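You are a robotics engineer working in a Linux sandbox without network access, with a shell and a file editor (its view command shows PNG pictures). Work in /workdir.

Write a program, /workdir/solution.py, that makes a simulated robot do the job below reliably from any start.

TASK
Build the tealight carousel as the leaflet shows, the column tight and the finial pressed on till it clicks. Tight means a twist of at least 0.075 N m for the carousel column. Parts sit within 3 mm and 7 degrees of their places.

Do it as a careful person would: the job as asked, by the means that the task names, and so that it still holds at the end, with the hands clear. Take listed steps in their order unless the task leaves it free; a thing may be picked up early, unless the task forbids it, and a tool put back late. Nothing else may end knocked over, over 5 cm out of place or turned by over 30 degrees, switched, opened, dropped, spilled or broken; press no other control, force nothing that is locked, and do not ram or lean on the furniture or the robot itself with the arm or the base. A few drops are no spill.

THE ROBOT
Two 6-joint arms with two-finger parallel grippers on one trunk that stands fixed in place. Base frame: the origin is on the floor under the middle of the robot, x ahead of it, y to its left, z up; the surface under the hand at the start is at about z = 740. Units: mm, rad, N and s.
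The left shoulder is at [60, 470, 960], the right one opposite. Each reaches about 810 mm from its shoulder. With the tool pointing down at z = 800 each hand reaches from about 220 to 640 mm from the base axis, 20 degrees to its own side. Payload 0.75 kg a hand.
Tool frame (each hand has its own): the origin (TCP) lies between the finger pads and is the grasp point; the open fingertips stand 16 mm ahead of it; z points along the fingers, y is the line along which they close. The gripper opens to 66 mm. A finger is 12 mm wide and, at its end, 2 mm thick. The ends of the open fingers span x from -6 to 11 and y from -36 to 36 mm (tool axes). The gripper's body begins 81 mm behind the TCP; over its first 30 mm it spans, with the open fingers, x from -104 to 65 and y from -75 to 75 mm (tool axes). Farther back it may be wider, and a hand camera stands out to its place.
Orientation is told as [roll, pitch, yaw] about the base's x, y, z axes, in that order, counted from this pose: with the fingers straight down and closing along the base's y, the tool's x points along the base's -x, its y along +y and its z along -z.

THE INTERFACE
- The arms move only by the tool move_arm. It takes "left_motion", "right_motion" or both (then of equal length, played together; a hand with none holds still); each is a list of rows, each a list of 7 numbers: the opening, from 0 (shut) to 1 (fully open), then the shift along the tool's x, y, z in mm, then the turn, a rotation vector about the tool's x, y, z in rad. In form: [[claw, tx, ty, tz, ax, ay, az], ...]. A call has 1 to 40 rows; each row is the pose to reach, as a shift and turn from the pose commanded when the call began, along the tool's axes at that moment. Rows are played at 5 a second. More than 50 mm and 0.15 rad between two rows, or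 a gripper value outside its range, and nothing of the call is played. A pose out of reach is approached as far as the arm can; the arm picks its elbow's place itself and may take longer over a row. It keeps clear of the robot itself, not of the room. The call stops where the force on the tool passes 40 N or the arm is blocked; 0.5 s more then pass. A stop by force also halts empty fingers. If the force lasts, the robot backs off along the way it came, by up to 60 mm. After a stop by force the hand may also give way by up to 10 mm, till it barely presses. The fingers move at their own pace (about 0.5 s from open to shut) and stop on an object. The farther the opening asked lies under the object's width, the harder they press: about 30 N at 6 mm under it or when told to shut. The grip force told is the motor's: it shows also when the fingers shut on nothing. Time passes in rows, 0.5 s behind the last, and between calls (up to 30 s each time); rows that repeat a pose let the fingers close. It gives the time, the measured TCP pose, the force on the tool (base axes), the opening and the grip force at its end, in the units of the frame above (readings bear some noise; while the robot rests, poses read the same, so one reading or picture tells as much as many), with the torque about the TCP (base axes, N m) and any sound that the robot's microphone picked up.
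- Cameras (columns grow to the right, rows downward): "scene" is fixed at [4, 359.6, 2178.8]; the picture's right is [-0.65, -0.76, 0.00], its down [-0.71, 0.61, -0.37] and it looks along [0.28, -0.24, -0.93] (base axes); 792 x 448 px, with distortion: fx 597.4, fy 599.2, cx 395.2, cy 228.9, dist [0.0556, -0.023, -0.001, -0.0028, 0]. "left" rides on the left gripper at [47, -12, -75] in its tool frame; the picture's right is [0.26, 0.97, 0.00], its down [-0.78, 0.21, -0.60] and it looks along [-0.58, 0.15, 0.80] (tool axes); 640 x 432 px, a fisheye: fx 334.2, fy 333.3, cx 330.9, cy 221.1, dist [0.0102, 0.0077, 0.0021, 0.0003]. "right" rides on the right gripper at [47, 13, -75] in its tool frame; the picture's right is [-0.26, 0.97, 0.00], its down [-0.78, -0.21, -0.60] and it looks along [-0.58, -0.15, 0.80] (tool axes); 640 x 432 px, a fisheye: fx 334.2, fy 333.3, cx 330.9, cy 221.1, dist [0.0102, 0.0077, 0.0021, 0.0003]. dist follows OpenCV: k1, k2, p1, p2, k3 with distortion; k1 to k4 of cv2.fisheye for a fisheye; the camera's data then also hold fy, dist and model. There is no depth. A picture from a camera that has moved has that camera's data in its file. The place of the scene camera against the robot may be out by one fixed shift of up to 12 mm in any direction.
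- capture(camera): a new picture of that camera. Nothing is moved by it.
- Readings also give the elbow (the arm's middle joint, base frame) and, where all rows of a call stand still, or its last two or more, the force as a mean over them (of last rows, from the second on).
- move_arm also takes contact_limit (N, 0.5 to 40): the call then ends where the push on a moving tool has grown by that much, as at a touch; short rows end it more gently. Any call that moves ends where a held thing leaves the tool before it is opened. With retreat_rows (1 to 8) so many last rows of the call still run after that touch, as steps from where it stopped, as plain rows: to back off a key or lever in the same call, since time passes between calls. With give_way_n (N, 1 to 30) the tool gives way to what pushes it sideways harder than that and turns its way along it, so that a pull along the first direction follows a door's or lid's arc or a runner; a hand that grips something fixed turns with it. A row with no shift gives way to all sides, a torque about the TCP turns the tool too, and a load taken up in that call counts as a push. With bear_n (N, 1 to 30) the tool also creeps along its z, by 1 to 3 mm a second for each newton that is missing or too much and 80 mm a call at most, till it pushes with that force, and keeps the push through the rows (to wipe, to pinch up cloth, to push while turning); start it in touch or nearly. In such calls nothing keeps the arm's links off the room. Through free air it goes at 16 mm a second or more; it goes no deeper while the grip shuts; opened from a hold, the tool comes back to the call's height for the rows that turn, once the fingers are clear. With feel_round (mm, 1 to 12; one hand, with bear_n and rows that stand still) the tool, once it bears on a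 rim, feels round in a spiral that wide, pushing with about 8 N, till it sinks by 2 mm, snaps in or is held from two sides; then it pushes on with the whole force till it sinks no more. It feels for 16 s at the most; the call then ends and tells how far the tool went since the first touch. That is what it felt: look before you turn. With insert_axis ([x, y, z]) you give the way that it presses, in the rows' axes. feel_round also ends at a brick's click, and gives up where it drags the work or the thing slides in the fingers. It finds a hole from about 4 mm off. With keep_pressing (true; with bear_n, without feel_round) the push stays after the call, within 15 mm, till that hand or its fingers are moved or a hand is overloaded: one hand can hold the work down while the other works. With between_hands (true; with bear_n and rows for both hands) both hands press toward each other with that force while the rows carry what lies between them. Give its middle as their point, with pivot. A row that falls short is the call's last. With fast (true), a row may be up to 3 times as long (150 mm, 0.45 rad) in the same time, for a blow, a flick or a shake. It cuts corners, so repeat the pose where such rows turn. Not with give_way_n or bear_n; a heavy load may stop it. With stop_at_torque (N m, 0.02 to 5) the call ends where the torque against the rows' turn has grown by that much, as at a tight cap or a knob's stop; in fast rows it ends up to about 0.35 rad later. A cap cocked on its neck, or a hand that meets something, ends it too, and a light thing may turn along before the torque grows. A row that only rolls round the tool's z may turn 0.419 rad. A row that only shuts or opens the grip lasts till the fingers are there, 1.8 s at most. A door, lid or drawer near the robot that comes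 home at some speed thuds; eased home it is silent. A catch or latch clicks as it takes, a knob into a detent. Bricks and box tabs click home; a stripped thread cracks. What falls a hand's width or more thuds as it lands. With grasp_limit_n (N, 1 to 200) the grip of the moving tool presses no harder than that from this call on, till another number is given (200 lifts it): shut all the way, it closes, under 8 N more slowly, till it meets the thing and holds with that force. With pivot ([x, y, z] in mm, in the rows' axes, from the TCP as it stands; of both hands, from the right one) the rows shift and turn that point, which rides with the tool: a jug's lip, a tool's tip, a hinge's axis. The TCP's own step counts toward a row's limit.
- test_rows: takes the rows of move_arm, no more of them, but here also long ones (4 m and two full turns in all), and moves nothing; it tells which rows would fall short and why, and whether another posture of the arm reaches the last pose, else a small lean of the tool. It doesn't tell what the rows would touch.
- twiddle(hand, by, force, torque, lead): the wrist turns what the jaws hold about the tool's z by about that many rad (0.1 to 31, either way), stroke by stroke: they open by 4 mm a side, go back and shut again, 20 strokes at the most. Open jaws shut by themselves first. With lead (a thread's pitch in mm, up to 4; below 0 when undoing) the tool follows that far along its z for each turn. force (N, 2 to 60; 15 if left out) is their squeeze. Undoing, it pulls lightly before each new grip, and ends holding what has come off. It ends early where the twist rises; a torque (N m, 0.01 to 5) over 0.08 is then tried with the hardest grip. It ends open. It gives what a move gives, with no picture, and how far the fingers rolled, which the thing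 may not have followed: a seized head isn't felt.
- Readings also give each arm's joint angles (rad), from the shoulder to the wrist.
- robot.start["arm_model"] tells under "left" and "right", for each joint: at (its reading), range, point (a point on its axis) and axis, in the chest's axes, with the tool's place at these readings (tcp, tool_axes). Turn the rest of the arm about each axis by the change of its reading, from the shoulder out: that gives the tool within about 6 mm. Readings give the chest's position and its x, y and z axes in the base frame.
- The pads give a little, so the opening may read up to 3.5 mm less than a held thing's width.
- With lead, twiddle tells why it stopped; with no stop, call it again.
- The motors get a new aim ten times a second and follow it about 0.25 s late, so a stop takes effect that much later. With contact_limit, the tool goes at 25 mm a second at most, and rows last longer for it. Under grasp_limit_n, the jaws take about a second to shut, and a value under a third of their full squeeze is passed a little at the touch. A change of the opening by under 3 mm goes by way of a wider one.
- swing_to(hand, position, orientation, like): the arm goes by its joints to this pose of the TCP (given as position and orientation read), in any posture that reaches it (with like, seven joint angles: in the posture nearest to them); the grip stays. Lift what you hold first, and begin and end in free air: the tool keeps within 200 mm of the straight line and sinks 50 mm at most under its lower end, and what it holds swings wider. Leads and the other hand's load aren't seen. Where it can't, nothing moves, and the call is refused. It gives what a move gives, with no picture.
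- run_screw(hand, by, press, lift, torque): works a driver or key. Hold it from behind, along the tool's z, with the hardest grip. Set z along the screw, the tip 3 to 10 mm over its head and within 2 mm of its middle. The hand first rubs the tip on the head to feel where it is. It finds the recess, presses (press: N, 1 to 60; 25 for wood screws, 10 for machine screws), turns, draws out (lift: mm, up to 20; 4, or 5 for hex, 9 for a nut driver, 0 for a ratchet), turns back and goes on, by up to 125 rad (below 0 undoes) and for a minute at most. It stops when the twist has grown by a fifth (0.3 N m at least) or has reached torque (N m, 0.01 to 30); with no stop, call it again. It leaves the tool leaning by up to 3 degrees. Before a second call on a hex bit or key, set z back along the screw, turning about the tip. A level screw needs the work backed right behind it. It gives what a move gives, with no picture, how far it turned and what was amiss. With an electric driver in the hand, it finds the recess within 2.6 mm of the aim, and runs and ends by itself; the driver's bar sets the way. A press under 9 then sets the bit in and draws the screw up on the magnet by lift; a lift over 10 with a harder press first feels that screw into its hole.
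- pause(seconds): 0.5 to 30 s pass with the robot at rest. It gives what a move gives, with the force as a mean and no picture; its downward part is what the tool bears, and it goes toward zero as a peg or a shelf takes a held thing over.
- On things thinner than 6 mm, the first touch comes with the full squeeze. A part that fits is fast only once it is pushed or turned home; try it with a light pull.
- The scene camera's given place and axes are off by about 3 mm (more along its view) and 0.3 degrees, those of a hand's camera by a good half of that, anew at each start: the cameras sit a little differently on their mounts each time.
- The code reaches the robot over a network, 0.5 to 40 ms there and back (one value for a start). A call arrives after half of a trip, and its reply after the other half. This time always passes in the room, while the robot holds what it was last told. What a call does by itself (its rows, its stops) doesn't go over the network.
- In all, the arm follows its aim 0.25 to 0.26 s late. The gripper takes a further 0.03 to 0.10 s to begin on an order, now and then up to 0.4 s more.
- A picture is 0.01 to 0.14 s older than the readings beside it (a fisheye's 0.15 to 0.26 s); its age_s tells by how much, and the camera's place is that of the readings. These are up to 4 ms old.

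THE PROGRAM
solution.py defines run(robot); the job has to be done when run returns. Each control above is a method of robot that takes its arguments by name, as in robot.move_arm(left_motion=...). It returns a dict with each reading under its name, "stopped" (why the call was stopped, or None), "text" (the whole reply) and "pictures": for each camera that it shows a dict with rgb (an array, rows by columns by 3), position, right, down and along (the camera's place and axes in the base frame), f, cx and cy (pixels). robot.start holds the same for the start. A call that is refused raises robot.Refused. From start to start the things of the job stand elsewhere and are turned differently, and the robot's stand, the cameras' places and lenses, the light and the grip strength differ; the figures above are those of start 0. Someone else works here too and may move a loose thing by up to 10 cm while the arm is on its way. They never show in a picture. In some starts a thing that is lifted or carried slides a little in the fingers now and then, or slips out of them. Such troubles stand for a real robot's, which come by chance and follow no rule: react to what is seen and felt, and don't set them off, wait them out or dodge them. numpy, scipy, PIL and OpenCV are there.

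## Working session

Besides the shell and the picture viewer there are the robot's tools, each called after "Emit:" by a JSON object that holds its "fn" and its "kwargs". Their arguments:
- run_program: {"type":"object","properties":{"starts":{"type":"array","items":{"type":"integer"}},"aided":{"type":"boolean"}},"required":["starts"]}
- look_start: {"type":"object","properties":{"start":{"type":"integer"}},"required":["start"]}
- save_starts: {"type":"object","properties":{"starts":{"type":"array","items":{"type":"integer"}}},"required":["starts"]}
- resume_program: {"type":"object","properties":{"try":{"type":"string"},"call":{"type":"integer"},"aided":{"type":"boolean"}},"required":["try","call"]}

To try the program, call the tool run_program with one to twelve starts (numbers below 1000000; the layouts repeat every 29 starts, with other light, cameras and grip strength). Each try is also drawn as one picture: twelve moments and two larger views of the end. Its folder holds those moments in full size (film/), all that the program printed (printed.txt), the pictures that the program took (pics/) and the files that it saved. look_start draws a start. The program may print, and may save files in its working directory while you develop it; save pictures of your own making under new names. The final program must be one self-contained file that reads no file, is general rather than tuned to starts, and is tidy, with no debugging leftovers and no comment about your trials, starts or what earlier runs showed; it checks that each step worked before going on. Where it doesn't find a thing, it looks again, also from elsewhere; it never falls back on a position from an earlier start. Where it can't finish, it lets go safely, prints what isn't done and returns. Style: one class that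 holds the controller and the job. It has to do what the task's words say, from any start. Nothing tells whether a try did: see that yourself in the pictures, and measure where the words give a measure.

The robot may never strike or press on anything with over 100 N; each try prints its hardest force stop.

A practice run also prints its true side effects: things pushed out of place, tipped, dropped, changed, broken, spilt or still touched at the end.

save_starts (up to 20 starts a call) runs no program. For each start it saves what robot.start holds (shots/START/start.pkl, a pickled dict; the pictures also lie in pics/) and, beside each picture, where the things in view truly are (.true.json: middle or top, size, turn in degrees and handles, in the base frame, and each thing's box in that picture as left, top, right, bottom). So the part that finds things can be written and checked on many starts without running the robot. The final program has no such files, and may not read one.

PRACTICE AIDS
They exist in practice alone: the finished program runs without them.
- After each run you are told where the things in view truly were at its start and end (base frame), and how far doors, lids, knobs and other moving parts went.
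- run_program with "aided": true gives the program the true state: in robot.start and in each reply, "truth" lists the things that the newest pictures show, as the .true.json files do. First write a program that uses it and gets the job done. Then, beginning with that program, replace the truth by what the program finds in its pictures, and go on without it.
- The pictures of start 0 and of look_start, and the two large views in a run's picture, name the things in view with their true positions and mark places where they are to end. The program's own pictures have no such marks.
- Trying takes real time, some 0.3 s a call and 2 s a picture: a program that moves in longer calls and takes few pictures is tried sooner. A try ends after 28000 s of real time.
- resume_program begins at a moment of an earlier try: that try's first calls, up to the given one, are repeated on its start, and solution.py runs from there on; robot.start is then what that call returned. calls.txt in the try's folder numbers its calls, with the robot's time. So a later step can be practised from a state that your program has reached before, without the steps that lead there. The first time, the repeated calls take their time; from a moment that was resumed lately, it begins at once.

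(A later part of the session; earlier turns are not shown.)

```bash
cd /workdir && cat exp.py && cat src/a_head.py
```

```text
import sys; sys.path.insert(0,'.')
import importlib.util,shutil,os,pickle,time,traceback
shutil.copy('/workdir/sol.py','sol.py')
import sol
from sol import *
sys.path.append('/workdir')
from kin import dump_views
import vw
np.set_printoptions(precision=1,suppress=True,linewidth=170)
D=np.array([1,1,1,57.3,57.3,57.3])
class Count:
    def __init__(s,robot,n=0): s.r=robot; s.n=n; s.start=robot.start; s.Refused=robot.Refused; s.log=None
    def __getattr__(s,name):
        def f(**k):
            s.n+=1; r=getattr(s.r,name)(**k)
            x={a:b for a,b in r.items() if b and not isinstance(b,list) and not a.startswith(('left','right','time','text','chest','pictures','truth'))}
            if name not in('move_arm','capture','swing_to') or k.get('bear_n'): x['text']=' | '.join(l for l in r['text'].split('\n') if not l.startswith(('left_','right_','chest','time')))
            if x: print('   !!',s.n,name,x,file=s.log,flush=True)
            return r
        return f
class Exp(CarouselBuilder):
    n=0; nm=0
    def __init__(s,robot):
        s.open(robot,0); super().__init__(s.robot)
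    def open(s,robot,n): s.log=open('log.txt','w'); s.robot=Count(robot,n); s.robot.log=s.log; s.kept=[]
    def say(s,*a): print('%d/%.0fs'%(s.robot.n,s.reply['time_s']),*a,file=s.log,flush=True)
    def shot(s,v,tag,*pairs,P=None,half=45):
        im,pr=vw.aimed(v,carry(v.tool,[8,0,22]) if P is None else P,half,360)
        for k,(sh,p) in enumerate(pairs):
            for u in pr(carry(p,sh.points[visible_edges(v,sh,p,[q for q in pairs if q[0] is not sh])])): cv2.circle(im,(int(u[0]*16),int(u[1]*16)),10,[(0,0,255),(255,0,0),(0,255,0)][k%3],-1,cv2.LINE_AA,4)
        cv2.putText(im,'%d %s'%(s.n,tag),(3,14),0,.5,(255,255,0)); cv2.imwrite('o%03d.jpg'%s.n,im[:,:,::-1]); s.n+=1; return '[o%d]'%(s.n-1)
    def mark(s,name):
        s.say('MARK m%d'%s.nm,name); s.nm+=1
        pickle.dump(dict({k:v for k,v in vars(s).items() if k not in('robot','scene','reply','log','kept')},calls0=s.robot.n),open('m%d.pkl'%(s.nm-1),'wb'))
    @classmethod
    def load(c,robot,f):
        s=c.__new__(c); d=pickle.load(open('/workdir/runs/'+f+'.pkl','rb')); s.open(robot,d['calls0']); s.clicked=False; vars(s).update(d); [vars(a).setdefault('seen_at',np.inf) for a in s.arms.values()]; s.n=0; s.take(robot.start); [setattr(t,'pose',frame(axes_from(*t.pose[:3,:3].T),t.pose[:3,3])) for t in s.things]; return s
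    def look(s,h):
        v=super().look(h); s.last=None; v.call=s.robot.n
        if not v.on_grid: s.say('  (off grid)',getattr(v,'surprise',''))
        elif v.surprise>40: s.say('  (surprise %.0f)'%v.surprise,v.miss*D)
        dump_views([v],'v%04d.pkl'%s.robot.n,mat=s.mat,things=s.things,arms=s.arms); return v
    def survey(s,earlier=()):
        V=super().survey(earlier); s.say('survey',''.join('x' if v.on_grid else '.' for v in V))
        if not os.path.exists('survey.pkl'): dump_views(V,'survey.pkl',mat=s.mat,arms=None)
        return V
    def find(s,kind,views,centre=None,radius=None,fallen=False):
        r=super().find(kind,views,centre,radius,fallen)
        if centre is not None or not r or r.trust<.6:
            s.say(' find',kind,len(views),r and '%.2f %s %s'%(r.trust,r.pose[:3,3].round(),Rotation.from_matrix(r.pose[:3,:3]).as_euler('xyz',True).round()),r and s.shot(s.views_of(views,r.pose[:3,3])[0],'find',(SHAPES[kind],r.pose),P=carry(r.pose,SHAPES[kind].middle),half=max(SHAPES[kind].radius*1.2,35)))
        return r
    def spy(s,f,*a):
        seen=[]; j=sol.judge
        def g(*a,**k): seen.append(j(*a,**k)); return seen[-1]
        sol.judge=g
        try: return f(*a),seen
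        finally: sol.judge=j
    def confirm(s,t,v,*a):
        p=t.pose; ok,seen=s.spy(super().confirm,t,v,*a); r=max(seen,key=lambda r:r.trust); sh=SHAPES[t.kind]; held=s.arms[v.hand].load
        o=s.shot(v,t.kind,(sh,r.pose),*([(SHAPES[held.kind],v.tool@s.arms[v.hand].grip)] if held else []),P=None if held and t.kind!='base' else carry(r.pose,sh.middle),half=max(sh.radius*1.2,35) if not held or t.kind=='base' else 45)
        s.say('  see',t.kind,'' if ok else 'NO',difference(r.pose,p)*D,'t%.2f a%.2f s%.2f n%d'%(r.trust,r.agreement,r.share,r.count),o); return ok
    def confirm_load(s,h,v):
        a=s.arms[h]; g=a.grip; ok,seen=s.spy(super().confirm_load,h,v); r=max(seen,key=lambda r:r.trust)
        s.say('  grip','' if ok else 'NO',difference(a.grip,g)*D,'t%.2f a%.2f s%.2f n%d w%.1f'%(r.trust,r.agreement,r.share,r.count,a.width),len(seen),s.shot(v,'held',(SHAPES[a.load.kind],v.tool@a.grip if ok else r.pose),half=60 if a.load.kind in('vane','column','deck') else 40)); return ok
    def see_rotor(s,t,v):
        p=t.pose; r=super().see_rotor(t,v); a=difference(t.pose,p)[5]*57.3
        if abs(a)>3: s.say('  turned',t.kind,'%.0f'%a)
        return r
    def check_seat(s,t,V,*a):
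        if not V: s.say('  SIDE LOOK',t.kind); return super().check_seat(t,V,*a)
        r=judge(t.kind,t.pose,V,s.screens(t),SEATED); sh=SHAPES[t.kind]
        s.say('  SEAT',t.kind,difference(r.pose,t.pose)*D,'t%.2f a%.2f s%.2f n%d'%(r.trust,r.agreement,r.share,r.count),s.shot(V[-1],'seat',(sh,r.pose),P=carry(r.pose,sh.middle),half=max(sh.radius*1.2,35)))
        return super().check_seat(t,V,*a)
    def close_in(s,p):
        s.say('PICK',p.thing.kind,p.hand,'lean %.0f w%.0f cost %.1f open %.0f'%(np.degrees(getattr(p.grasp,'lean',0)),p.grasp.width,getattr(p,'cost',0),p.opening),p.thing.pose[:3,3].round(),'roll %.0f'%np.degrees(np.arctan2(p.thing.pose[2,1],p.thing.pose[2,2])),'relay' if getattr(getattr(p,'use',0),'landings',None) else '')
        super().close_in(p); s.say('  at',difference(s.tool(p.hand),p.thing.pose@p.held_at)*D)
    def settle(s,h,pose,point,axis,*a):
        n=s.robot.n; r=super().settle(h,pose,point,axis,*a); al,sd=s.miss(h,pose,point,axis); s.say('   settle',s.robot.n-n,'%.1f %.1f'%(al,np.linalg.norm(sd)),'turn',(difference(pose,s.tool(h))*D)[3:],'trim',s.arms[h].trim[3:5]*1000); return r
    def press_down(s,*a):
        s.trace=[]; r=super().press_down(*a); s.say('  pressed left %.1f'%r,' '.join(s.trace)); s.trace=None; return r
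    def creep(s,h,pose,point,axis,ahead,*a,**k):
        r=super().creep(h,pose,point,axis,ahead,*a,**k)
        if getattr(s,'trace',None) is not None: al,sd=s.miss(h,pose,point,axis); s.trace.append('%.1f(%.1f;%.0f)'%(al,np.linalg.norm(sd),s.leaning(h)))
        return r
    def play(s,h,aims,**k):
        r=super().play(h,aims,**k); a=s.arms[h]
        with open('play.txt','a') as f: print(s.robot.n,h[0],int(r),len(aims),*['%.4f'%x for x in (*a.q,*(a.aim-a.q))],*['%.1f'%x for x in (*s.tool(h)[:3,3],*a.force,a.width)],file=f)
        return r
    def inspect(s):
        r,seen=s.spy(super().inspect); T=[t for t in s.things if t.fitted and t.kind in SEATS]
        s.say('INSPECT',' '.join('%s:t%.0f,n%d,z%.1f,r%.0f'%(t.kind[:2],100*x.trust,x.count,(x.pose-t.pose)[2,3],np.degrees(np.linalg.norm(difference(x.pose,t.pose)[3:5]))) for t,x in zip(T,seen[-len(T):]))); return r
    def advance(s,a): s.mark('%s try %d'%(s.undone()[:1],a)); return super().advance(a)
    def screw(s,h):
        r=super().screw(h); s.say('  screw',r,'q6 %.2f'%s.arms[h].q[5],s.arms[h].force); return r
    def note(s,t): s.say('TROUBLE',repr(t))
    def lay_down(s,h,*a): s.say(' lay down'); return super().lay_down(h,*a)
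    def guard(s,f):
        try: f()
        except Exception: traceback.print_exc(file=s.log); print(traceback.format_exc().split('\n')[-2])
        if s.robot.start.get('truth'):
            tr={}
            for c in ('left','right','scene'): tr.update({(t['name'],round(t['centre'][0]),round(t['centre'][1])):t for t in s.robot.r.capture(camera=c)['truth']})
            pickle.dump(tr,open('truth_end.pkl','wb')); print('tilts',' '.join('%s:%s'%(t['name'].split()[-1][:3],t.get('tilt',0)) for t in tr.values() if t.get('tilt')))
        print('end',s.robot.n,'%.0fs'%s.reply['time_s'],'cpu %.0f'%time.process_time(),{k:len(s.parts(k,True)) for k in KIT if s.parts(k,True)})
"""Builds the tealight carousel of the leaflet.

All places are in mm in a frame that is parallel to the robot's base frame and
pinned to the cutting mat, whose printed grid tells each hand camera where it
truly is. Poses are 4 x 4 matrices.
"""
import time
from itertools import product
from types import SimpleNamespace as Record

import cv2
import numpy as np
from numpy.linalg import inv as inverse
from scipy.spatial import ConvexHull, cKDTree
from scipy.spatial.transform import Rotation

cv2.setNumThreads(1)

# ------------------------------------------------------------------ the robot
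HANDS = ('left', 'right')
SIDE = {'left': 1, 'right': -1}
OTHER = {'left': 'right', 'right': 'left'}
SHOULDER = {h: np.array([60.0, 470.0 * SIDE[h], 960.0]) for h in HANDS}
UPPER_ARM = np.array([60.0, 0.0, 300.0])
FOREARM = 300.0
HAND_LENGTH = 199.7
JOINT_LOW = np.array([-3.05, -1.81, 0.03, -3.05, -1.83, -3.05])
JOINT_HIGH = np.array([3.05, 1.22, 3.10, 3.05, 2.19, 3.05])
FULL_OPENING = 66.0
PICTURE_AGE = .25
DOWN = np.diag([-1.0, 1.0, -1.0])
UP = np.array([0.0, 0.0, 1.0])
# How far a joint rests from its aim, in rad: a fixed part and a part per N m of weight.
SAG = np.array([[0, -1.2, -4.2, 0, 0.5, 0], [0, -2.67, -1.8, -14.8, -9.5, 0]]) / 1000
STICTION = np.array([[4.0, 0.5, 7.5, 1.8, 2.0, 5.5], [0, 1.75, 0, 0, 0, 0]]) / 1000
# Spread of the unknowns that take an arm's readings to its camera's true pose: joint
# zeros, joint play, bending, the shoulder's shift and tilt, the camera's shift and turn.
ARM_SPREAD = np.r_[.02, .015, .015, .06, .06, .07, [.0012] * 6, .0003, .002, .004, .004,
                   10, 10, 4, .008, .008, [1.0] * 3, [.004] * 3]
PLAY = slice(6, 12)
NIMBLE = [1, 3, 4, 5]
ROLL = np.eye(6)[5]

# ------------------------------------------------------------------- the room
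TABLE_Z = 740.0
MAT_Z = 748.0
MAT_HALF = np.array([174.0, 390.0])
GRID = 20.0


class Trouble(Exception):
    """A step that did not work."""


# ------------------------------------------------------------------- geometry
def unit(v):
    v = np.asarray(v, float)
    return v / (np.linalg.norm(v, axis=-1, keepdims=True) + 1e-12)


def rot_x(a):
    c, s = np.cos(a), np.sin(a)
    return np.array([[1, 0, 0], [0, c, -s], [0, s, c]])


def rot_y(a):
    c, s = np.cos(a), np.sin(a)
    return np.array([[c, 0, s], [0, 1, 0], [-s, 0, c]])


def rot_z(a):
    c, s = np.cos(a), np.sin(a)
    return np.array([[c, -s, 0], [s, c, 0], [0, 0, 1]])


def turn_by(vector):
    return cv2.Rodrigues(np.asarray(vector, float))[0]


def turn_of(matrix):
    return Rotation.from_matrix(matrix).as_rotvec()


def frame(rotation=np.eye(3), place=(0, 0, 0)):
    pose = np.eye(4)
    pose[:3, :3], pose[:3, 3] = rotation, place
    return pose


def shift(x=0.0, y=0.0, z=0.0):
    return frame(place=(x, y, z))


def carry(pose, points):
    return np.asarray(points, float) @ pose[:3, :3].T + pose[:3, 3]


def difference(pose, origin):
    """The shift and turn, in the axes of the room, that take origin to pose."""
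    return np.r_[pose[:3, 3] - origin[:3, 3], turn_of(pose[:3, :3] @ origin[:3, :3].T)]


def nudged(pose, step):
    return frame(turn_by(step[3:]) @ pose[:3, :3], pose[:3, 3] + step[:3])


def is_level(pose):
    return pose[2, 2] > .99999


def yaw_of(pose):
    return np.arctan2(pose[1, 0], pose[0, 0])


def wrap(value, period=2 * np.pi):
    return (value + period / 2) % period - period / 2


def axes_from(right, down, along):
    u, _, vt = np.linalg.svd(np.array([right, down, along], float).T)
    return u @ vt


MOUNT = {h: frame(axes_from([.256 * s, .9667, 0], [-.7762, .2056 * s, -.5962],
                            [-.5763, .1527 * s, .8028]), [47.1, -12.55 * s, -75.7 + .5 * s])
         for h, s in SIDE.items()}


def arm_chain(hand, q):
    """The tool's pose, and a point on each joint's axis and that axis, at joint angles q."""
    waist = rot_z(q[0])
    upper = waist @ rot_y(q[1])
    fore = upper @ rot_y(q[2])
    rolled = fore @ rot_z(q[3])
    tool = rolled @ rot_y(q[4]) @ rot_z(q[5])
    shoulder = SHOULDER[hand]
    elbow = shoulder + upper @ UPPER_ARM
    wrist = elbow + fore[:, 2] * FOREARM
    return (frame(tool, wrist + tool[:, 2] * HAND_LENGTH),
            np.array([shoulder, shoulder, elbow, elbow, wrist, wrist]),
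            np.array([UP, upper[:, 1], fore[:, 1], fore[:, 2], rolled[:, 1], tool[:, 2]]))


def arm_pose(hand, q):
    return arm_chain(hand, q)[0]


def arm_joints(hand, pose, near=None):
    """Joint angles for a tool pose, None out of reach; the wrist is bent as in near."""
    wrist = pose[:3, 3] - pose[:3, 2] * HAND_LENGTH - SHOULDER[hand]
    upper, crank = np.linalg.norm(UPPER_ARM), np.arctan2(UPPER_ARM[0], UPPER_ARM[2])
    cosine = (wrist @ wrist - upper ** 2 - FOREARM ** 2) / (2 * upper * FOREARM)
    if abs(cosine) > 1:
        return None
    bend = np.arccos(cosine)
    waist = np.arctan2(wrist[1], wrist[0])
    lift = (np.arctan2(np.hypot(wrist[0], wrist[1]), wrist[2]) - crank
            - np.arctan2(FOREARM * np.sin(bend), upper + FOREARM * cosine))
    m = (rot_z(waist) @ rot_y(lift + bend + crank)).T @ pose[:3, :3]
    options = [np.array([waist, lift, bend + crank, np.arctan2(s * m[1, 2], s * m[0, 2]),
                         s * np.arccos(np.clip(m[2, 2], -1, 1)),
                         np.arctan2(s * m[2, 1], -s * m[2, 0])]) for s in (1, -1)]
    if near is None:
        return options[0]
    best = min(options, key=lambda q: abs(wrap(q[3] - near[3])))
    return near + wrap(best - near)


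def weight_torques(hand, q):
    """Roughly what the arm's own weight asks of each joint, in N m."""
    tool, points, axes = arm_chain(hand, q)
    centres = np.array([(points[0] + points[2]) / 2, (points[2] + points[4]) / 2,
                        points[4] + 80 * tool[:3, 2]])
    mass = np.array([[.8, .6, .9]] * 2 + [[0, .6, .9]] * 2 + [[0, 0, .9], [0, 0, 0]])
    lever = mass @ centres - mass.sum(1)[:, None] * points
    return (lever[:, 0] * axes[:, 1] - lever[:, 1] * axes[:, 0]) * 9.81e-3


def camera_pose(hand, q, errors):
    """Where a hand's camera truly is at the joint readings q, given the arm's errors."""
    bent = q + errors[:6] + errors[PLAY]
    bent[1:5] += errors[12:16] * weight_torques(hand, q)[1:5]
    pose = arm_pose(hand, bent) @ shift(*errors[21:24]) @ MOUNT[hand]
    tilt = turn_by([errors[19], errors[20], 0])
    return frame(tilt @ pose[:3, :3] @ turn_by(errors[24:27]),
                 SHOULDER[hand] + errors[16:19] + tilt @ (pose[:3, 3] - SHOULDER[hand]))


# -------------------------------------------------------------------- cameras
def project(view, points):
    """Pixels of points of the room."""
    return through_lens(view, (np.asarray(points, float) - view.pose[:3, 3]) @ view.pose[:3, :3])


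def through_lens(view, local):
    """Pixels of points given in the camera's axes."""
    x, y, z, k = local[..., 0], local[..., 1], local[..., 2], view.dist.tolist()
    if view.fisheye:
        radius = np.hypot(x, y) + 1e-9
        angle = np.arctan2(radius, z)
        square = angle * angle
        scale = angle * (1 + square * (k[0] + square * (k[1] + square * (k[2] + square * k[3]))))
        flat = np.stack([x, y], -1) * (scale / radius)[..., None]
    else:
        x, y = x / z, y / z
        square = x * x + y * y
        scale = 1 + square * (k[0] + square * (k[1] + square * k[4]))
        flat = np.stack([x * scale + 2 * k[2] * x * y + k[3] * (square + 2 * x * x),
                         y * scale + 2 * k[3] * x * y + k[2] * (square + 2 * y * y)], -1)
    return flat * view.focal.astype(flat.dtype) + view.centre.astype(flat.dtype)


def camera_rays(view, pixels):
    """Unit rays through pixels, in the camera's axes."""
    flat, k = (np.asarray(pixels, float) - view.centre) / view.focal, view.dist
    if not view.fisheye:
        flat = cv2.undistortPoints(flat.reshape(-1, 1, 2), np.eye(3), k).reshape(flat.shape)
        return unit(np.concatenate([flat, np.ones_like(flat[..., :1])], -1))
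    angle = seen = np.linalg.norm(flat, axis=-1, keepdims=True) + 1e-9
    for _ in range(4):
        square = angle * angle
        angle = seen / (1 + square * (k[0] + square * (k[1] + square * (k[2] + square * k[3]))))
    return np.concatenate([flat * np.sin(angle) / seen, np.cos(angle)], -1)


def on_level(view, pixels, z):
    """Where the rays through pixels meet the height z."""
    rays = camera_rays(view, pixels) @ view.pose[:3, :3].T
    return view.pose[:3, 3] + rays * (z - view.pose[2, 3]) / np.minimum(rays[..., 2:], -1e-3)


def make_view(picture):
    return Record(rgb=picture['rgb'], screens=[],
                  dist=np.array(picture['dist'], float),
                  fisheye=picture['model'] == 'fisheye',
                  focal=np.array([picture['f'], picture['fy']]),
                  centre=np.array([picture['cx'], picture['cy']]),
                  pose=frame(axes_from(picture['right'], picture['down'], picture['along']),
                             picture['position']))


def mat_pixels(rgb):
    red, green, blue = cv2.split(cv2.GaussianBlur(rgb.astype(np.float32), (0, 0), 1.0))
    return ((green > red * 1.12 + 2) & (blue > red * 1.1 + 1) & (green > blue * .85)
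            & (blue > green * .8) & (green > 25))


def grid_points(view):
    """Pixels on the mat's printed lines, with each line's normal and strength."""
    mask = cv2.morphologyEx(mat_pixels(view.rgb).astype(np.uint8), cv2.MORPH_CLOSE, np.ones((3, 3)))
    mask = cv2.erode(mask, np.ones((9, 9))) > 0
    if mask.sum() < 2000:
        return np.zeros((0, 2)), np.zeros((0, 2)), np.zeros(0)
    light = cv2.GaussianBlur(np.log(view.rgb.sum(2, dtype=np.float32) + 20), (0, 0), 1.3)
    dx, dy = cv2.Sobel(light, -1, 1, 0, ksize=1) / 2, cv2.Sobel(light, -1, 0, 1, ksize=1) / 2
    xx, yy = cv2.Sobel(light, -1, 2, 0, ksize=1), cv2.Sobel(light, -1, 0, 2, ksize=1)
    xy = cv2.Sobel(dx, -1, 0, 1, ksize=1) / 2
    ridge = np.maximum(np.hypot((xx - yy) / 2, xy) - (xx + yy) / 2, 0)
    angle = .5 * np.arctan2(cv2.GaussianBlur(-2 * xy * ridge, (0, 0), 1.5),
                            cv2.GaussianBlur((yy - xx) * ridge, (0, 0), 1.5))
    nx, ny = np.cos(angle), np.sin(angle)
    curve = xx * nx * nx + 2 * xy * nx * ny + yy * ny * ny
    offset = -(dx * nx + dy * ny) / np.minimum(curve, -1e-6)
    noise = np.median(np.abs(xx + yy)[mask]) + 1e-5
    keep = (mask & (curve < -max(2 * noise, .002))
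            & (np.abs(offset * nx) <= .5) & (np.abs(offset * ny) <= .5))
    rows, columns = np.nonzero(keep)
    normals = np.c_[nx[keep], ny[keep]]
    return np.c_[columns, rows] + normals * offset[keep][:, None], normals, -curve[keep] / noise


def pose_from_grid(view, mat, rough):
    """The camera's pose by the mat's grid, in the cell nearest to view.pose, with its
    covariance; None where too little of the grid shows. rough: view.pose may be far off."""
    pixels, normals, strength = grid_points(view)
    if len(pixels) < 250:
        return None
    rays = camera_rays(view, pixels)
    planes = unit(np.cross(rays, camera_rays(view, pixels + normals[:, ::-1] * [-1, 1])))
    rotation, place = view.pose[:3, :3], view.pose[:3, 3].copy()
    for scale in (.15, .12, .08, .05, .04, .03, .03) if rough else ():
        normal = planes @ rotation.T
        line = np.eye(3)[np.abs(normal[:, :2]).argmin(1)]
        miss, slope = (normal * line).sum(1), np.cross(normal, line)
        weighted = slope.T * np.minimum(strength, 8) / (1 + (miss / scale) ** 2) ** 2
        rotation = turn_by(-np.linalg.solve(weighted @ slope + 5 * np.eye(3), weighted @ miss)) @ rotation
    normal = np.abs(planes @ rotation.T)[:, :2]
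    keep = (normal.min(1) < .2) & (rays @ rotation[2] < -.3)
    if keep.sum() < 250:
        return None
    rays, across = rays[keep], normal[keep].argmax(1)
    index = np.arange(len(rays))
    ray = rays @ rotation.T
    heights = place[2] - MAT_Z + (np.arange(-20, 20, .5) if rough else np.arange(-3, 3.1, .5))
    waves = np.exp(2j * np.pi / GRID * np.outer(heights, ray[index, across] / -ray[:, 2]))
    sums = waves @ (np.eye(2)[across] * (np.minimum(strength[keep], 8) * ray[:, 2] ** 2)[:, None])
    best = np.abs(sums).sum(1).argmax()
    place += np.r_[wrap(mat - np.angle(sums[best]) * GRID / (2 * np.pi) - place[:2], GRID),
                   MAT_Z + heights[best] - place[2]]
    for scale in (6, 4, 3, 2, 1.5, 1, .7, .7):
        ray = rays @ rotation.T
        reach = ray * ((MAT_Z - place[2]) / ray[:, 2:])
        gradient = np.eye(3)[across]
        gradient[:, 2] = -ray[index, across] / ray[:, 2]
        per_mm = view.focal[0] / np.linalg.norm(reach, axis=1) / np.linalg.norm(gradient, axis=1)
        miss = wrap((place + reach)[index, across] - mat[across], GRID) * per_mm
        slope = np.c_[gradient, np.cross(reach, gradient)] * per_mm[:, None]
        weighted = slope.T / (1 + (miss / scale) ** 2) ** 2
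        information = weighted @ slope + np.diag([1e-3] * 3 + [10] * 3)
        step = -np.linalg.solve(information, weighted @ miss)
        place, rotation = place + step[:3], turn_by(step[3:]) @ rotation
    if np.mean(np.abs(miss) < .7) < .7:
        return None
    place[:2] = view.pose[:2, 3] + wrap(place[:2] - view.pose[:2, 3], GRID)
    return frame(rotation, place), np.linalg.inv(information)


def cell_from_outline(views, mat):
    """The whole cells by which the views have to move for the mat's outline to fit them."""
    steps = GRID * np.array([(i, j) for i in range(-2, 3) for j in range(-2, 3)])
    wrong = .5 * np.linalg.norm(steps, axis=1)
    for view in views:
        teal = cv2.erode(mat_pixels(view.rgb).astype(np.uint8), np.ones((3, 3)))[::3, ::3] > 0
        rgb = view.rgb[::3, ::3].astype(float)
        white = (rgb.min(2) > 1.3 * np.median(rgb[teal][:, 1])) & (rgb.min(2) > .8 * rgb.max(2))
        inner, outer = (on_level(view, np.argwhere(m)[:, ::-1] * 3, MAT_Z)[:, :2] - mat for m in (teal, white))
        wrong += [(np.abs(inner + s) > MAT_HALF).any(1).sum() + (np.abs(outer + s) < MAT_HALF).all(1).sum()
                  for s in steps]
    return steps[wrong.argmin()]
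```

```bash
cd /workdir && cat src/b1_shapes.py src/b2_parts.py src/b3_sight.py src/b3x_colour.py
```

```text
# --------------------------------------------------------------------- shapes
TONES = np.array([[.233, 1, .35], [.233, -1, .35], [.233, 0, -.7]])


def ring(radius, z, sides, phase=0.0, centre=(0, 0)):
    angles = phase + np.arange(sides) * 2 * np.pi / sides
    return np.c_[centre[0] + radius * np.cos(angles), centre[1] + radius * np.sin(angles), np.full(sides, z)]


def lathe(profile, sides=24, phase=0.0, centre=(0, 0)):
    """The corners of a turned body, from pairs of radius and height."""
    return np.vstack([ring(r, z, sides, phase, centre) for r, z in profile])


def box(xs, ys, zs):
    return np.array([(x, y, z) for x in xs for y in ys for z in zs], float)


def make_shape(solids, rims=(), spacing=2.0):
    """A thing made of convex solids, each its corners and its colour, and of the rims of
    holes in its upper faces. Holds points along its edges and over its skin."""
    planes, edges, skin = [], [], []
    for number, (corners, colour) in enumerate(solids):
        hull = ConvexHull(corners)
        planes.append(np.unique(hull.equations.round(5), axis=0))
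        for face, neighbours in enumerate(hull.neighbors):
            a, b, c = corners[hull.simplices[face]]
            normal = hull.equations[face, :3]
            for other in neighbours[neighbours > face]:
                if normal @ hull.equations[other, :3] < .9999:
                    ends = corners[np.intersect1d(hull.simplices[face], hull.simplices[other])]
                    edges.append((*ends, normal, hull.equations[other, :3], number))
            skin.append((a, b, c, normal, [number, colour, np.linalg.norm(np.cross(b - a, c - a)) / 2]))
    for rim in rims:
        edges += [(a, b, UP, UP, -1) for a, b in zip(rim, np.roll(rim, -1, 0))]
    start, end, first, second, owner = map(np.array, zip(*edges))
    counts = np.maximum(np.round(np.linalg.norm(end - start, axis=1) / spacing), 1).astype(int)
    edge = np.repeat(np.arange(len(counts)), counts)
    share = np.concatenate([(np.arange(n) + .5) / n for n in counts])[:, None]
    shape = Record(planes=planes, corners=np.vstack([c for c, _ in solids]),
                   points=start[edge] + (end - start)[edge] * share, along=unit(end - start)[edge],
                   first=first[edge], second=second[edge], owner=owner[edge])
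    shape.sharp = ((shape.first * shape.second).sum(1) < .6) | (shape.owner < 0)
    a, b, c, normal, facts = map(np.array, zip(*skin))
    area = np.cumsum(facts[:, 2])
    count = int(min(area[-1] / 4, 1500))
    face = np.searchsorted(area, (np.arange(count) + .5) * area[-1] / count)
    u, v = (np.arange(count)[:, None] * [.7548777, .5698403] % 1).T[:, :, None]
    u, v = np.where(u + v > 1, 1 - u, u), np.where(u + v > 1, 1 - v, v)
    points = a[face] + (b - a)[face] * u + (c - a)[face] * v
    outside = depth_inside(shape, points + .2 * normal[face]) < 0
    shape.skin, shape.normals = points[outside], normal[face][outside]
    shape.colours, shape.patch = facts[face, 1][outside].astype(int), area[-1] / count
    shape.hull = np.vstack([shape.points[shape.sharp], shape.skin[::2]])
    shape.middle = (shape.corners.min(0) + shape.corners.max(0)) / 2
    shape.radius = np.linalg.norm(shape.corners - shape.middle, axis=1).max()
    return shape


def depth_inside(shape, points):
    """How deep points, in the shape's own frame, lie in it; below 0 outside."""
    return -np.min([(p[:, :3] @ points.T + p[:, 3:]).max(0) for p in shape.planes], axis=0)


def hidden_by(shape, eye, points, margin=-.15):
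    """Which points the shape, grown by margin, hides from the eye (all in its own frame)."""
    hidden = np.zeros(len(points), bool)
    for planes in shape.planes:
        at_eye = planes[:, :3] @ eye[:, None] + planes[:, 3:] - margin
        rate = planes[:, :3] @ (points - eye).T
        crossing = -at_eye / np.where(np.abs(rate) < 1e-9, 1e-9, rate)
        hidden |= np.where(rate < 0, crossing, 0).max(0, initial=0) < np.where(rate >= 0, crossing, 1).min(0, initial=1)
    return hidden


def in_sight(view, points, screens=()):
    """Which points of the room the view shows, given screens: pairs of shape and pose."""
    pixels = project(view, points)
    eye = view.pose[:3, 3]
    shown = ((pixels > 4) & (pixels < np.array(view.rgb.shape[1::-1]) - 5)).all(1)
    shown &= (points - eye) @ view.pose[:3, 2] > 5
    for shape, pose in list(screens) + view.screens:
        back = inverse(pose)
        centre = carry(pose, shape.middle) - eye
        rays = points - eye
        share = np.clip(rays @ centre / (rays * rays).sum(1), 0, 1)
        near = shown & (np.linalg.norm(rays * share[:, None] - centre, axis=1) < shape.radius + 2)
        if near.any():
            shown[near] = ~hidden_by(shape, carry(back, eye), carry(back, points[near]), .7)
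    return shown


def visible_edges(view, shape, pose, screens=()):
    """Indices of the shape's edge points that the view shows as outline or crease."""
    eye = carry(inverse(pose), view.pose[:3, 3])
    towards = eye - shape.points
    first, second = (towards * shape.first).sum(1) > 0, (towards * shape.second).sum(1) > 0
    index = np.flatnonzero((first != second) | (first & shape.sharp))
    lifted = shape.points[index] + .3 * unit(shape.first[index] + shape.second[index])
    index = index[~hidden_by(shape, eye, lifted)]
    return index[in_sight(view, carry(pose, shape.points[index]), screens)]


def sample(image, pixels):
    flat = pixels.reshape(-1, pixels.shape[-2], 2).astype(np.float32)
    values = cv2.remap(image, flat[..., 0], flat[..., 1], cv2.INTER_LINEAR, borderMode=cv2.BORDER_REPLICATE)
    return values.reshape(pixels.shape[:-1] + image.shape[2:])


def edge_frames(view, points, along):
    """The pixels of points on edges, the edges' normals in the picture, and by how many
    pixels an edge moves along its normal for each mm that its point moves."""
    pixels = project(view, points + np.vstack([np.zeros(3), .1 * np.eye(3)])[:, None])
    moves = (pixels[1:] - pixels[0]) * 10
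    normal = unit(np.einsum('ank,na->nk', moves, along))[:, ::-1] * [-1, 1]
    return pixels[0], normal, np.einsum('ank,nk->na', moves, normal)


def match_edges(view, points, along, reach):
    """Looks up to reach pixels to either side of model edges for edges in the picture. Gives
    how far off they lie, how clear they are, and how that offset grows as the points move."""
    pixels, normal, slope = edge_frames(view, points, along)
    tangent = normal[:, ::-1] * [1, -1]
    steps = np.arange(-reach - 2, reach + 2.1, .5)
    across = pixels[:, None] + normal[:, None] * steps[:, None]
    colour = sum(sample(view.rgb, across + tangent[:, None] * d) @ TONES for d in (-1.2, 0, 1.2)) / 3
    change = np.linalg.norm(colour[:, 6:] + colour[:, 5:-1] - colour[:, 1:-5] - colour[:, :-6], axis=2) / 2
    offsets, inner = steps[4:-4], change[:, 1:-1]
    peaks = (inner >= change[:, :-2]) & (inner > change[:, 2:])
    best = (peaks * np.minimum(inner, 1.5 * np.sqrt(10 * inner)) * np.exp(-(offsets / reach) ** 2)).argmax(1)
    rows = np.arange(len(points))
    before, at, after = (change[rows, best + i] for i in range(3))
    fine = np.clip(.5 * (before - after) / np.minimum(before - 2 * at + after, -1e-6), -.5, .5)
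    clarity = peaks[rows, best] * np.clip((at - 3) / 12, 0, 1)
    return offsets[best] + .5 * fine, clarity, slope


def fit_edges(views, shape, pose, spread, reaches=(6, 4, 3, 2, 2), screens=(), hinge=None):
    """Moves a pose till the shape's edges lie on those of the views. spread tells how far it may
    shift and turn in the frame hinge, or else in its own. Gives the pose, the share of the edges
    that were found, and the number that were looked for."""
    anchor = hinge = pose if hinge is None else hinge
    hinged, axes = inverse(hinge) @ pose, np.kron(np.eye(2), hinge[:3, :3])
    stiffness = axes @ np.diag(1 / np.square(spread)) @ axes.T
    agreement, total = 0.0, 0
    for reach in reaches:
        found = []
        for view in views:
            index = visible_edges(view, shape, pose, screens)
            if len(index):
                points = carry(pose, shape.points[index])
                offset, clarity, slope = match_edges(view, points, shape.along[index] @ pose[:3, :3].T, reach)
                found.append(np.c_[slope, np.cross(points - hinge[:3, 3], slope), offset, clarity])
        if not found:
            return pose, 0.0, 0
        found = np.vstack(found)
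        slopes, offset, clarity = found[:, :6], found[:, 6], found[:, 7]
        drift, step = difference(hinge, anchor), np.zeros(6)
        for scale in (reach, reach / 2, reach / 3, reach / 3):
            weighted = slopes.T * clarity / (1 + ((offset - slopes @ step) / scale) ** 2) ** 2 * .5
            step = np.linalg.solve(weighted @ slopes + stiffness, weighted @ offset - stiffness @ drift)
        hinge = nudged(hinge, step)
        pose, total = hinge @ hinged, len(offset)
        agreement = np.mean(np.minimum(2 * clarity, 1) * (np.abs(offset - slopes @ step) < 1))
    return pose, agreement, total


# ---------------------------------------------------------- the kit and the hand
ANY, WOOD, PINK, RED, YELLOW, MINT, GREY, BRASS, TEAL, WHITE, GLARE = range(11)
BASE_TOP, RING_TOP, STUD_TOP = 22.0, 27.0, 33.0
RINGS = ring(64, BASE_TOP, 4, np.pi / 4)
DECK_HOLES = ring(27, 12, 3)
HUB_HOLES = ring(19, 20, 6)
DECK_SEAT, SHAFT_TOP, PIN_TOP = 44.0, 90.0, 120.0


def prism(across_flats, height, sides):
    radius = across_flats / 2 / np.cos(np.pi / sides)
    return lathe([(radius, 0), (radius, height)], sides, np.pi / sides)


def square_hole(centre, yaw, side):
    return ring(side / 2 ** .5, centre[2], 4, yaw + np.pi / 4, centre)


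BLADE = carry(frame(rot_x(.49), [0, 0, 7]), [(x, side * y, z) for side in (-1, 1) for z in (-.7, .7)
                                             for x, y in ((28, 8), (74, 25), (82, 22), (86, 10))])
SHAPES = {
    'base': make_shape(
        [(lathe([(90, 0), (90, 19), (87, BASE_TOP)], 48), WOOD), (lathe([(3.8, BASE_TOP), (3.8, 32.5)], 12), ANY)],
        [ring(21.8, RING_TOP, 32, 0, centre) for centre in RINGS], 3),
    'tealight': make_shape([(lathe([(18.9, 0), (18.9, 15.5)], 32), YELLOW)]),
    'column': make_shape([(prism(25, 41.3, 8), GREY), (lathe([(7, 41), (7, SHAFT_TOP)]), GREY),
                          (lathe([(2.45, SHAFT_TOP), (2.45, 118.6), (1.5, 119.6)], 12), ANY)]),
    'deck': make_shape([(prism(73.8, 12, 6), MINT), (lathe([(12.4, 12), (12.4, 26)]), MINT)],
                       [ring(3.5, 12, 12, 0, centre) for centre in DECK_HOLES] + [ring(7.6, 26, 16)]),
    'tulip': make_shape([(lathe([(2, 0), (2.95, 1), (2.95, 9)], 12), ANY), (lathe([(5.9, 9), (7.5, 20.8)]), RED),
                         (lathe([(1.7, 20.8), (1.7, 27)], 8), ANY),
                         (lathe([(5.8, 27), (7.3, 32), (5.1, 38.7)]), RED)], spacing=1.5),
    'hub': make_shape([(prism(53.9, 20, 6), WOOD)],
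                      [square_hole(centre, k * np.pi / 3, 7.6) for k, centre in enumerate(HUB_HOLES)]
                      + [ring(4, 20, 16)]),
    'vane': make_shape([(box((-4.9, 41.8), (-3.35, 3.35), (0, 12.8)), WOOD),
                        (np.vstack([box((-3.4, 3.4), (-3.35, 3.35), (-12.8, 0)),
                                    box((-2.6, 2.6), (-2.6, 2.6), (-13.9,))]), WOOD), (BLADE, PINK)]),
    'finial': make_shape([(lathe([(8.4, 0), (8.4, 21), (5.2, 25.7), (.8, 28.5)]), BRASS)], spacing=1.5),
    'vane rack': make_shape([(box((-10, 10), (-75, 75), (0, 18)), WOOD)]
                            + [(box((10, 41), (y - 3.5, y + 3.5), (0, 18)), WOOD) for y in (-60, 0, 60)], spacing=3),
    'tulip rack': make_shape([(box((-11, 11), (-64, 64), (0, 12)), WOOD)], spacing=3),
}

KIT = {'base': 1, 'tealight': 4, 'column': 1, 'deck': 1, 'tulip': 3, 'hub': 1, 'vane': 6, 'finial': 1}
# The radius and the height of the parts' flat tops, on which a thing may come to lie.
TOPS = {'base': (88, BASE_TOP), 'tealight': (18, 15.5), 'deck': (37, 12)}
RACKS = (('vane rack', -90, 255), ('vane rack', -90, -255), ('tulip rack', 115, -290))
# The leaflet on its stand, and the wooden things drawn in its lower row.
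LEAFLET = make_shape([(np.vstack([box((0, 150), (-210, 210), (0,)), box((150,), (-210, 210), (260,))]), ANY)], spacing=6)
FIGURES = make_shape([(carry(frame(rot_y(-np.pi / 3)), lathe([(r, -1), (r, 0)], 12, 0, (x, y))), WOOD)
                      for x, y, r in ((73, 161, 17), (38, 81, 20), (50, 0, 11), (55, -81, 21), (68, -161, 24))])

# The finger on the tool's +y side, as it is when the hand is shut.
FINGER = np.vstack([box((-1.5, 9), (0, 2.3), (16,)), box((-23, 18), (3, 20), (-26,)),
                    box((-33, 28), (3, 33), (-48,)), box((-27, 20), (3, 33), (-72,))])
# The stretches of its outline that its own camera sees against the room.
FINGER_OUTLINE = np.array([[(-.95, .04, 16), (-15.6, 3.96, -26)], [(8.83, 2.34, 16), (17.4, 19.8, -26)],
                           [(-.95, .04, 16), (8.83, .04, 16)]])
FINGERS = {side: make_shape([(FINGER * [1, side, 1], ANY)]) for side in (1, -1)}


# ---------------------------------------------------------------------- sight
def mount_from_fingers(views, hand):
    """Where a camera truly sits on its hand, by the outline of the dark fingers in its views."""
    share = ((np.arange(20) + .7) / 20.4)[:, None, None]
    stretch = FINGER_OUTLINE[:, 1] - FINGER_OUTLINE[:, 0]
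    outline = (FINGER_OUTLINE[:, 0] + stretch * share).reshape(-1, 3)
    along = np.tile(unit(stretch), (len(share), 1))
    offset = np.zeros(3)
    for reach in (20, 15, 10, 6, 4, 3, 3):
        information, pull = np.eye(3) / 4, -offset / 4
        for view, side in ((view, side) for view in views for side in (1, -1)):
            camera = Record(**{**vars(view), 'pose': shift(*offset) @ MOUNT[hand]})
            points = (outline + [0, view.width / 2, 0]) * [1, side, 1]
            pixels, normal, slope = edge_frames(camera, points, along * [1, side, 1])
            inside = project(camera, [3, side * (view.width / 2 + 3), 5])
            outward = np.sign(((pixels - inside) * normal).sum(1))[:, None]
            steps = np.arange(-reach - 3, reach + 3.1, .5)
            light = 10 + sample(view.rgb.max(2).astype(np.float32),
                                pixels[:, None] + (normal * outward)[:, None] * steps[:, None])
            start = (np.log(light[:, 6:-2] / light[:, 2:-6]) / np.sqrt(light[:, 2:-6])).argmax(1)
            rise = np.take_along_axis(light, start[:, None] + np.arange(9), 1)
            bright = np.clip((rise - rise[:, :1]) / (rise[:, 8:] - rise[:, :1] + 1e-3), 0, 1).sum(1)
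            miss = steps[start + 8] - (bright - .5) / 2
            weighted = (-slope * outward).T * (np.clip(2 * np.log(rise[:, 8] / rise[:, 0]), 0, 1)
                                               / (1 + (2 * miss / reach) ** 2) ** 2)
            information, pull = information - weighted @ (slope * outward), pull + weighted @ miss
        offset = offset + np.linalg.solve(information, pull)
    return shift(*offset) @ MOUNT[hand]


MAT_COLOUR = np.array([70, 112, 111], np.float32)


def log_colours(smooth, gain):
    """The logarithms of red and blue against green, and green. An overexposed channel
    counts as much as the brightest one."""
    balanced = smooth * gain
    brightest = np.maximum.reduce(cv2.split(balanced))[..., None]
    red, green, blue = cv2.split(np.log(np.where(smooth > 249, brightest, balanced) + 4))
    return red - green, blue - green, np.exp(green)


def label_colours(view, mat, gain):
    """Names each pixel's colour, after balancing by mat and table. Gives that balance; the
    given one serves where too little of the mat shows."""
    smooth = cv2.GaussianBlur(view.rgb.astype(np.float32), (0, 0), .6)
    teal = mat_pixels(view.rgb)[::3, ::3]
    few = smooth[::3, ::3]
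    if teal.sum() > 600:
        gain = MAT_COLOUR / np.median(few[teal], axis=0)
        red, blue, green = log_colours(few, gain)
        table = (np.hypot(red, blue) < .07) & (green > 160) & (few[..., 1:].max(2) < 248)
        if table.sum() > 500:
            gain = gain * np.exp(-np.array([np.median(red[table]), 0, np.median(blue[table])], np.float32))
    red, blue, green = log_colours(smooth, gain)
    pixels = np.mgrid[:smooth.shape[0]:4, :smooth.shape[1]:4].T[..., ::-1] + 1.5
    outside = (np.abs(on_level(view, pixels, MAT_Z)[..., :2] - mat) - MAT_HALF).max(-1).T
    over_mat = cv2.resize(outside, smooth.shape[1::-1]) < -1.5
    glare = np.where(smooth[..., 0] > 249, .5, 1)
    view.labels = np.select(
        [np.minimum.reduce(cv2.split(smooth)) > 247,
         green * np.exp(np.maximum(red, 0)) < 45, (red > .45) & (blue > -.3),
         (blue < -.55 * glare - .6 * red) & (green > 135), blue < -.5 - .8 * red, (red < -.27) & (blue > -.12),
         (red > .04) & (blue < -.12), green < 85, (red > .07 * glare) & (blue > .015), (red < -.1) & (blue < -.08),
         (red > -.03) & (blue < -.1), red < -.2, over_mat | (green < .85 * cv2.dilate(green, np.ones((41, 41))))],
        [GLARE, ANY, RED, YELLOW, BRASS, TEAL, WOOD, ANY, PINK, MINT, WOOD, TEAL, GREY], WHITE).astype(np.uint8)
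    return gain


def match_table():
    """How well a colour of a part (row) agrees with the colour of a pixel (column)."""
    table = np.full((11, 11), -.6, np.float32)
    table[:, [TEAL, WHITE, GLARE]] = -1
    np.fill_diagonal(table, 1)
    for part, pixel, value in ((PINK, WOOD, 0), (WOOD, PINK, 0), (PINK, GREY, 0), (PINK, WHITE, -.3), (PINK, GLARE, .3),
                               (WOOD, BRASS, .5), (WOOD, GLARE, -.3), (YELLOW, BRASS, .5), (YELLOW, WOOD, 0),
                               (BRASS, YELLOW, .6), (BRASS, WOOD, .4), (GREY, WHITE, .1), (GREY, GLARE, 0), (GREY, WOOD, 0),
                               (RED, PINK, .3), (RED, WOOD, 0)):
        table[part, pixel] = value
    table[ANY] = table[:, ANY] = 0
    return table


MATCH = match_table()


def labels_at(view, local):
    """The colours that a view has at points given in its camera's axes."""
    pixels = (through_lens(view, local) + .5).astype(np.int32)
    x, y = pixels[..., 0], pixels[..., 1]
    rows, columns = view.labels.shape
    return view.labels[y.clip(0, rows - 1), x.clip(0, columns - 1)] * ((x >= 0) & (x < columns) & (y >= 0) & (y < rows))


def colour_scores(views, shape, poses, count=160):
    """For each of many poses: the area of the shape that has the right colour in the views less
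    what has a wrong one, and the area that could be judged, both in square mm."""
    coloured = np.flatnonzero(shape.colours)
    index = coloured[np.unique(np.linspace(0, len(coloured) - 1, count).astype(int))]
    points, normals = shape.skin[index].astype(np.float32), shape.normals[index].astype(np.float32)
    score, judged = np.zeros(len(poses)), np.zeros(len(poses))
    for view in views:
        local = (inverse(view.pose) @ poses).astype(np.float32)
        turned = local[:, :3, :3].transpose(0, 2, 1)
        toward = -np.einsum('nij,nj->ni', turned, unit(local[:, :3, :3] @ shape.middle + local[:, :3, 3]))
        facing = np.maximum(toward @ normals.T, 0)
        labels = labels_at(view, points @ turned + local[:, None, :3, 3])
        score += (facing * MATCH[shape.colours[index], labels]).sum(1)
        judged += (facing * (labels > 0)).sum(1)
    area = shape.patch * len(coloured) / len(index)
    return score * area, judged * area


def judge(kind, pose, views, screens, spread, reaches=(6, 4, 3, 2, 2), hinge=None):
    """Fits a part's edges from a rough pose. Gives the part with the trust in it, 0 to 1."""
    shape = SHAPES[kind]
    pose, agreement, count = fit_edges(views, shape, pose, spread, reaches, screens, hinge)
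    skin, normals, colours = (values[shape.colours > 0][::2] for values in (shape.skin, shape.normals, shape.colours))
    score = judged = 0.0
    for view in views:
        eye, points = carry(inverse(pose), view.pose[:3, 3]), carry(pose, skin)
        labels = labels_at(view, carry(inverse(view.pose), points))
        area = 2 * shape.patch * np.maximum((unit(eye - skin) * normals).sum(1), 0) * (labels > 0)
        area *= in_sight(view, points, screens) & ~hidden_by(shape, eye, skin + .3 * normals)
        score, judged = score + area @ MATCH[colours, labels], judged + area.sum()
    share = max(score, 0) / (judged + 12 * shape.radius ** .5)
    return Record(kind=kind, pose=pose, hand=None, fitted=False, count=count, agreement=agreement, share=share,
                  trust=np.sqrt(agreement * share * count / (count + 8)))


def without(views, screens):
    """Copies of views in which the pixels of known shapes have no colour."""
    copies = [Record(**{**vars(view), 'labels': view.labels.copy()}) for view in views]
    for view in copies:
        for shape, pose in screens:
            points = carry(pose, shape.points)
            if ((points[::8] - view.pose[:3, 3]) @ view.pose[:3, 2]).min() > 15:
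                pixels = project(view, points).round().astype(np.int32)
                for solid in range(len(shape.planes)):
                    outline = cv2.convexHull(pixels[shape.owner == solid])
                    cv2.fillConvexPoly(view.labels, outline, ANY)
                    cv2.polylines(view.labels, [outline], True, ANY, 2)
    return copies


def about(pivot, rotations, places):
    """Poses with these rotations that put a part's point pivot at these places."""
    poses = np.tile(np.eye(4), (len(rotations), 1, 1))
    poses[:, :3, :3], poses[:, :3, 3] = rotations, places - rotations @ pivot
    return poses


def climb(merit, shape, pose, spread, rounds=6, axes=np.eye(3)):
    """Shakes a pose by spread (shift and turn along axes), ever less, and keeps to where its
    merit is highest. Gives the pose and that merit."""
    chance = np.random.default_rng(0)
    for _ in range(rounds):
        steps = (chance.normal(size=(100, 2, 3)) * np.reshape(spread, (2, 3)) @ axes.T).reshape(-1, 6)
        steps[0] = 0
        for _ in range(2):
            poses = about(shape.middle, Rotation.from_rotvec(steps[:, 3:]).as_matrix() @ pose[:3, :3],
                          carry(pose, shape.middle) + steps[:, :3])
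            merits = merit(poses)
            best = np.argsort(-merits)
            steps = np.array([steps[best[0]], steps[best[:4]].mean(0), steps[best[:10]].mean(0)])
        pose, spread = poses[best[0]], np.multiply(spread, .7)
    return pose, merits[best[0]]


def orientations(rolls, pitches, yaws):
    return Rotation.from_euler('xyz', [(a, b, c) for a in rolls for b in pitches for c in yaws], True).as_matrix()


# For each kind: the colour that marks it, a point amid that colour, the heights over the ground
# and the breadth at which it is looked for, and the ways in which it stands or lies.
ROUND = np.arange(0, 360, 15)
MARKS = {
    'base': (WOOD, (0, 0, 22), (22,), 45, orientations([0], [0], [0])),
    'tealight': (YELLOW, (0, 0, 15), (15,), 9, orientations([0], [0], [0])),
    'deck': (MINT, (0, 0, 12), (12,), 18, orientations([0], [0], range(0, 60, 10))),
    'hub': (WOOD, (0, 0, 18), (18,), 13, orientations([0], [0], range(0, 60, 10))),
    'tulip': (RED, (0, 0, 28), (28, 8), 4, orientations([0], [0], [0])),
    'column': (GREY, (0, 0, 25), (25, 12), 7, orientations([0], [0], [0])),
    'finial': (BRASS, (0, 0, 14), (14, 8), 4, orientations([0], [0], [0])),
    'vane': (PINK, (62, 0, 7), (5, 14, 24), 8, orientations(ROUND, (-24, -12, 0, 14, 30), range(0, 360, 12))),
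}
FALLEN = np.vstack([orientations([180], [0], (0, 30)), orientations([0], [90], ROUND)])
# The turn after which a part looks the same again, and in how many steps that is tried.
SYMMETRY = {'base': (np.pi / 2, 10), 'deck': (2 * np.pi / 3, 6), 'hub': (np.pi / 3, 3), 'column': (np.pi / 4, 3)}
# How far a fit may shift and turn a part: one that lies anyhow, and one that stands level.
FREE = np.array([3, 3, 3, .1, .1, .1])
LEVEL = np.array([3, 3, .01, 1e-4, 1e-4, .1])
UNTURNED = np.array([3, 3, .01, 1e-4, 1e-4, .002])
ON_AXIS = np.array([.6, .6, .1, 1e-4, 1e-4, .1])
SEATED = np.array([.7, .7, 3, .06, .06, .1])
HELD = np.array([1.5, .3, 1.5, .015, .05, .015])
# How far a held part may have slid down in the fingers.
SLIDES = np.arange(2.5, 28, 2.5)
# The trust that a fit needs to count at all, and to need no second look.
TRUST, SURE = .42, .6
# The changes that take a vane to poses that look much like its own: turned over, rolled, shifted.
MISTAKES = np.array([shift(x=x, z=6.6) @ frame(rot_x(roll)) @ shift(z=-6.6)
                     for x, roll in ((0, np.pi), (0, 0), (0, .45), (0, -.45), (6, 0), (-6, 0))])
# The tool's orientations for a picture, and the point between the fingers that it is aimed by.
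VIEWING = orientations([0], range(-15, 60, 15), ROUND) @ DOWN
SIGHT = np.array([6.0, 0.0, 16.0])
# The places, from the mat's middle, that the left camera surveys; the right one mirrors them.
SURVEY = ((100, 300), (90, 90), (-20, 180), (40, 450), (-110, 400), (-130, 200), (-90, 30))
```

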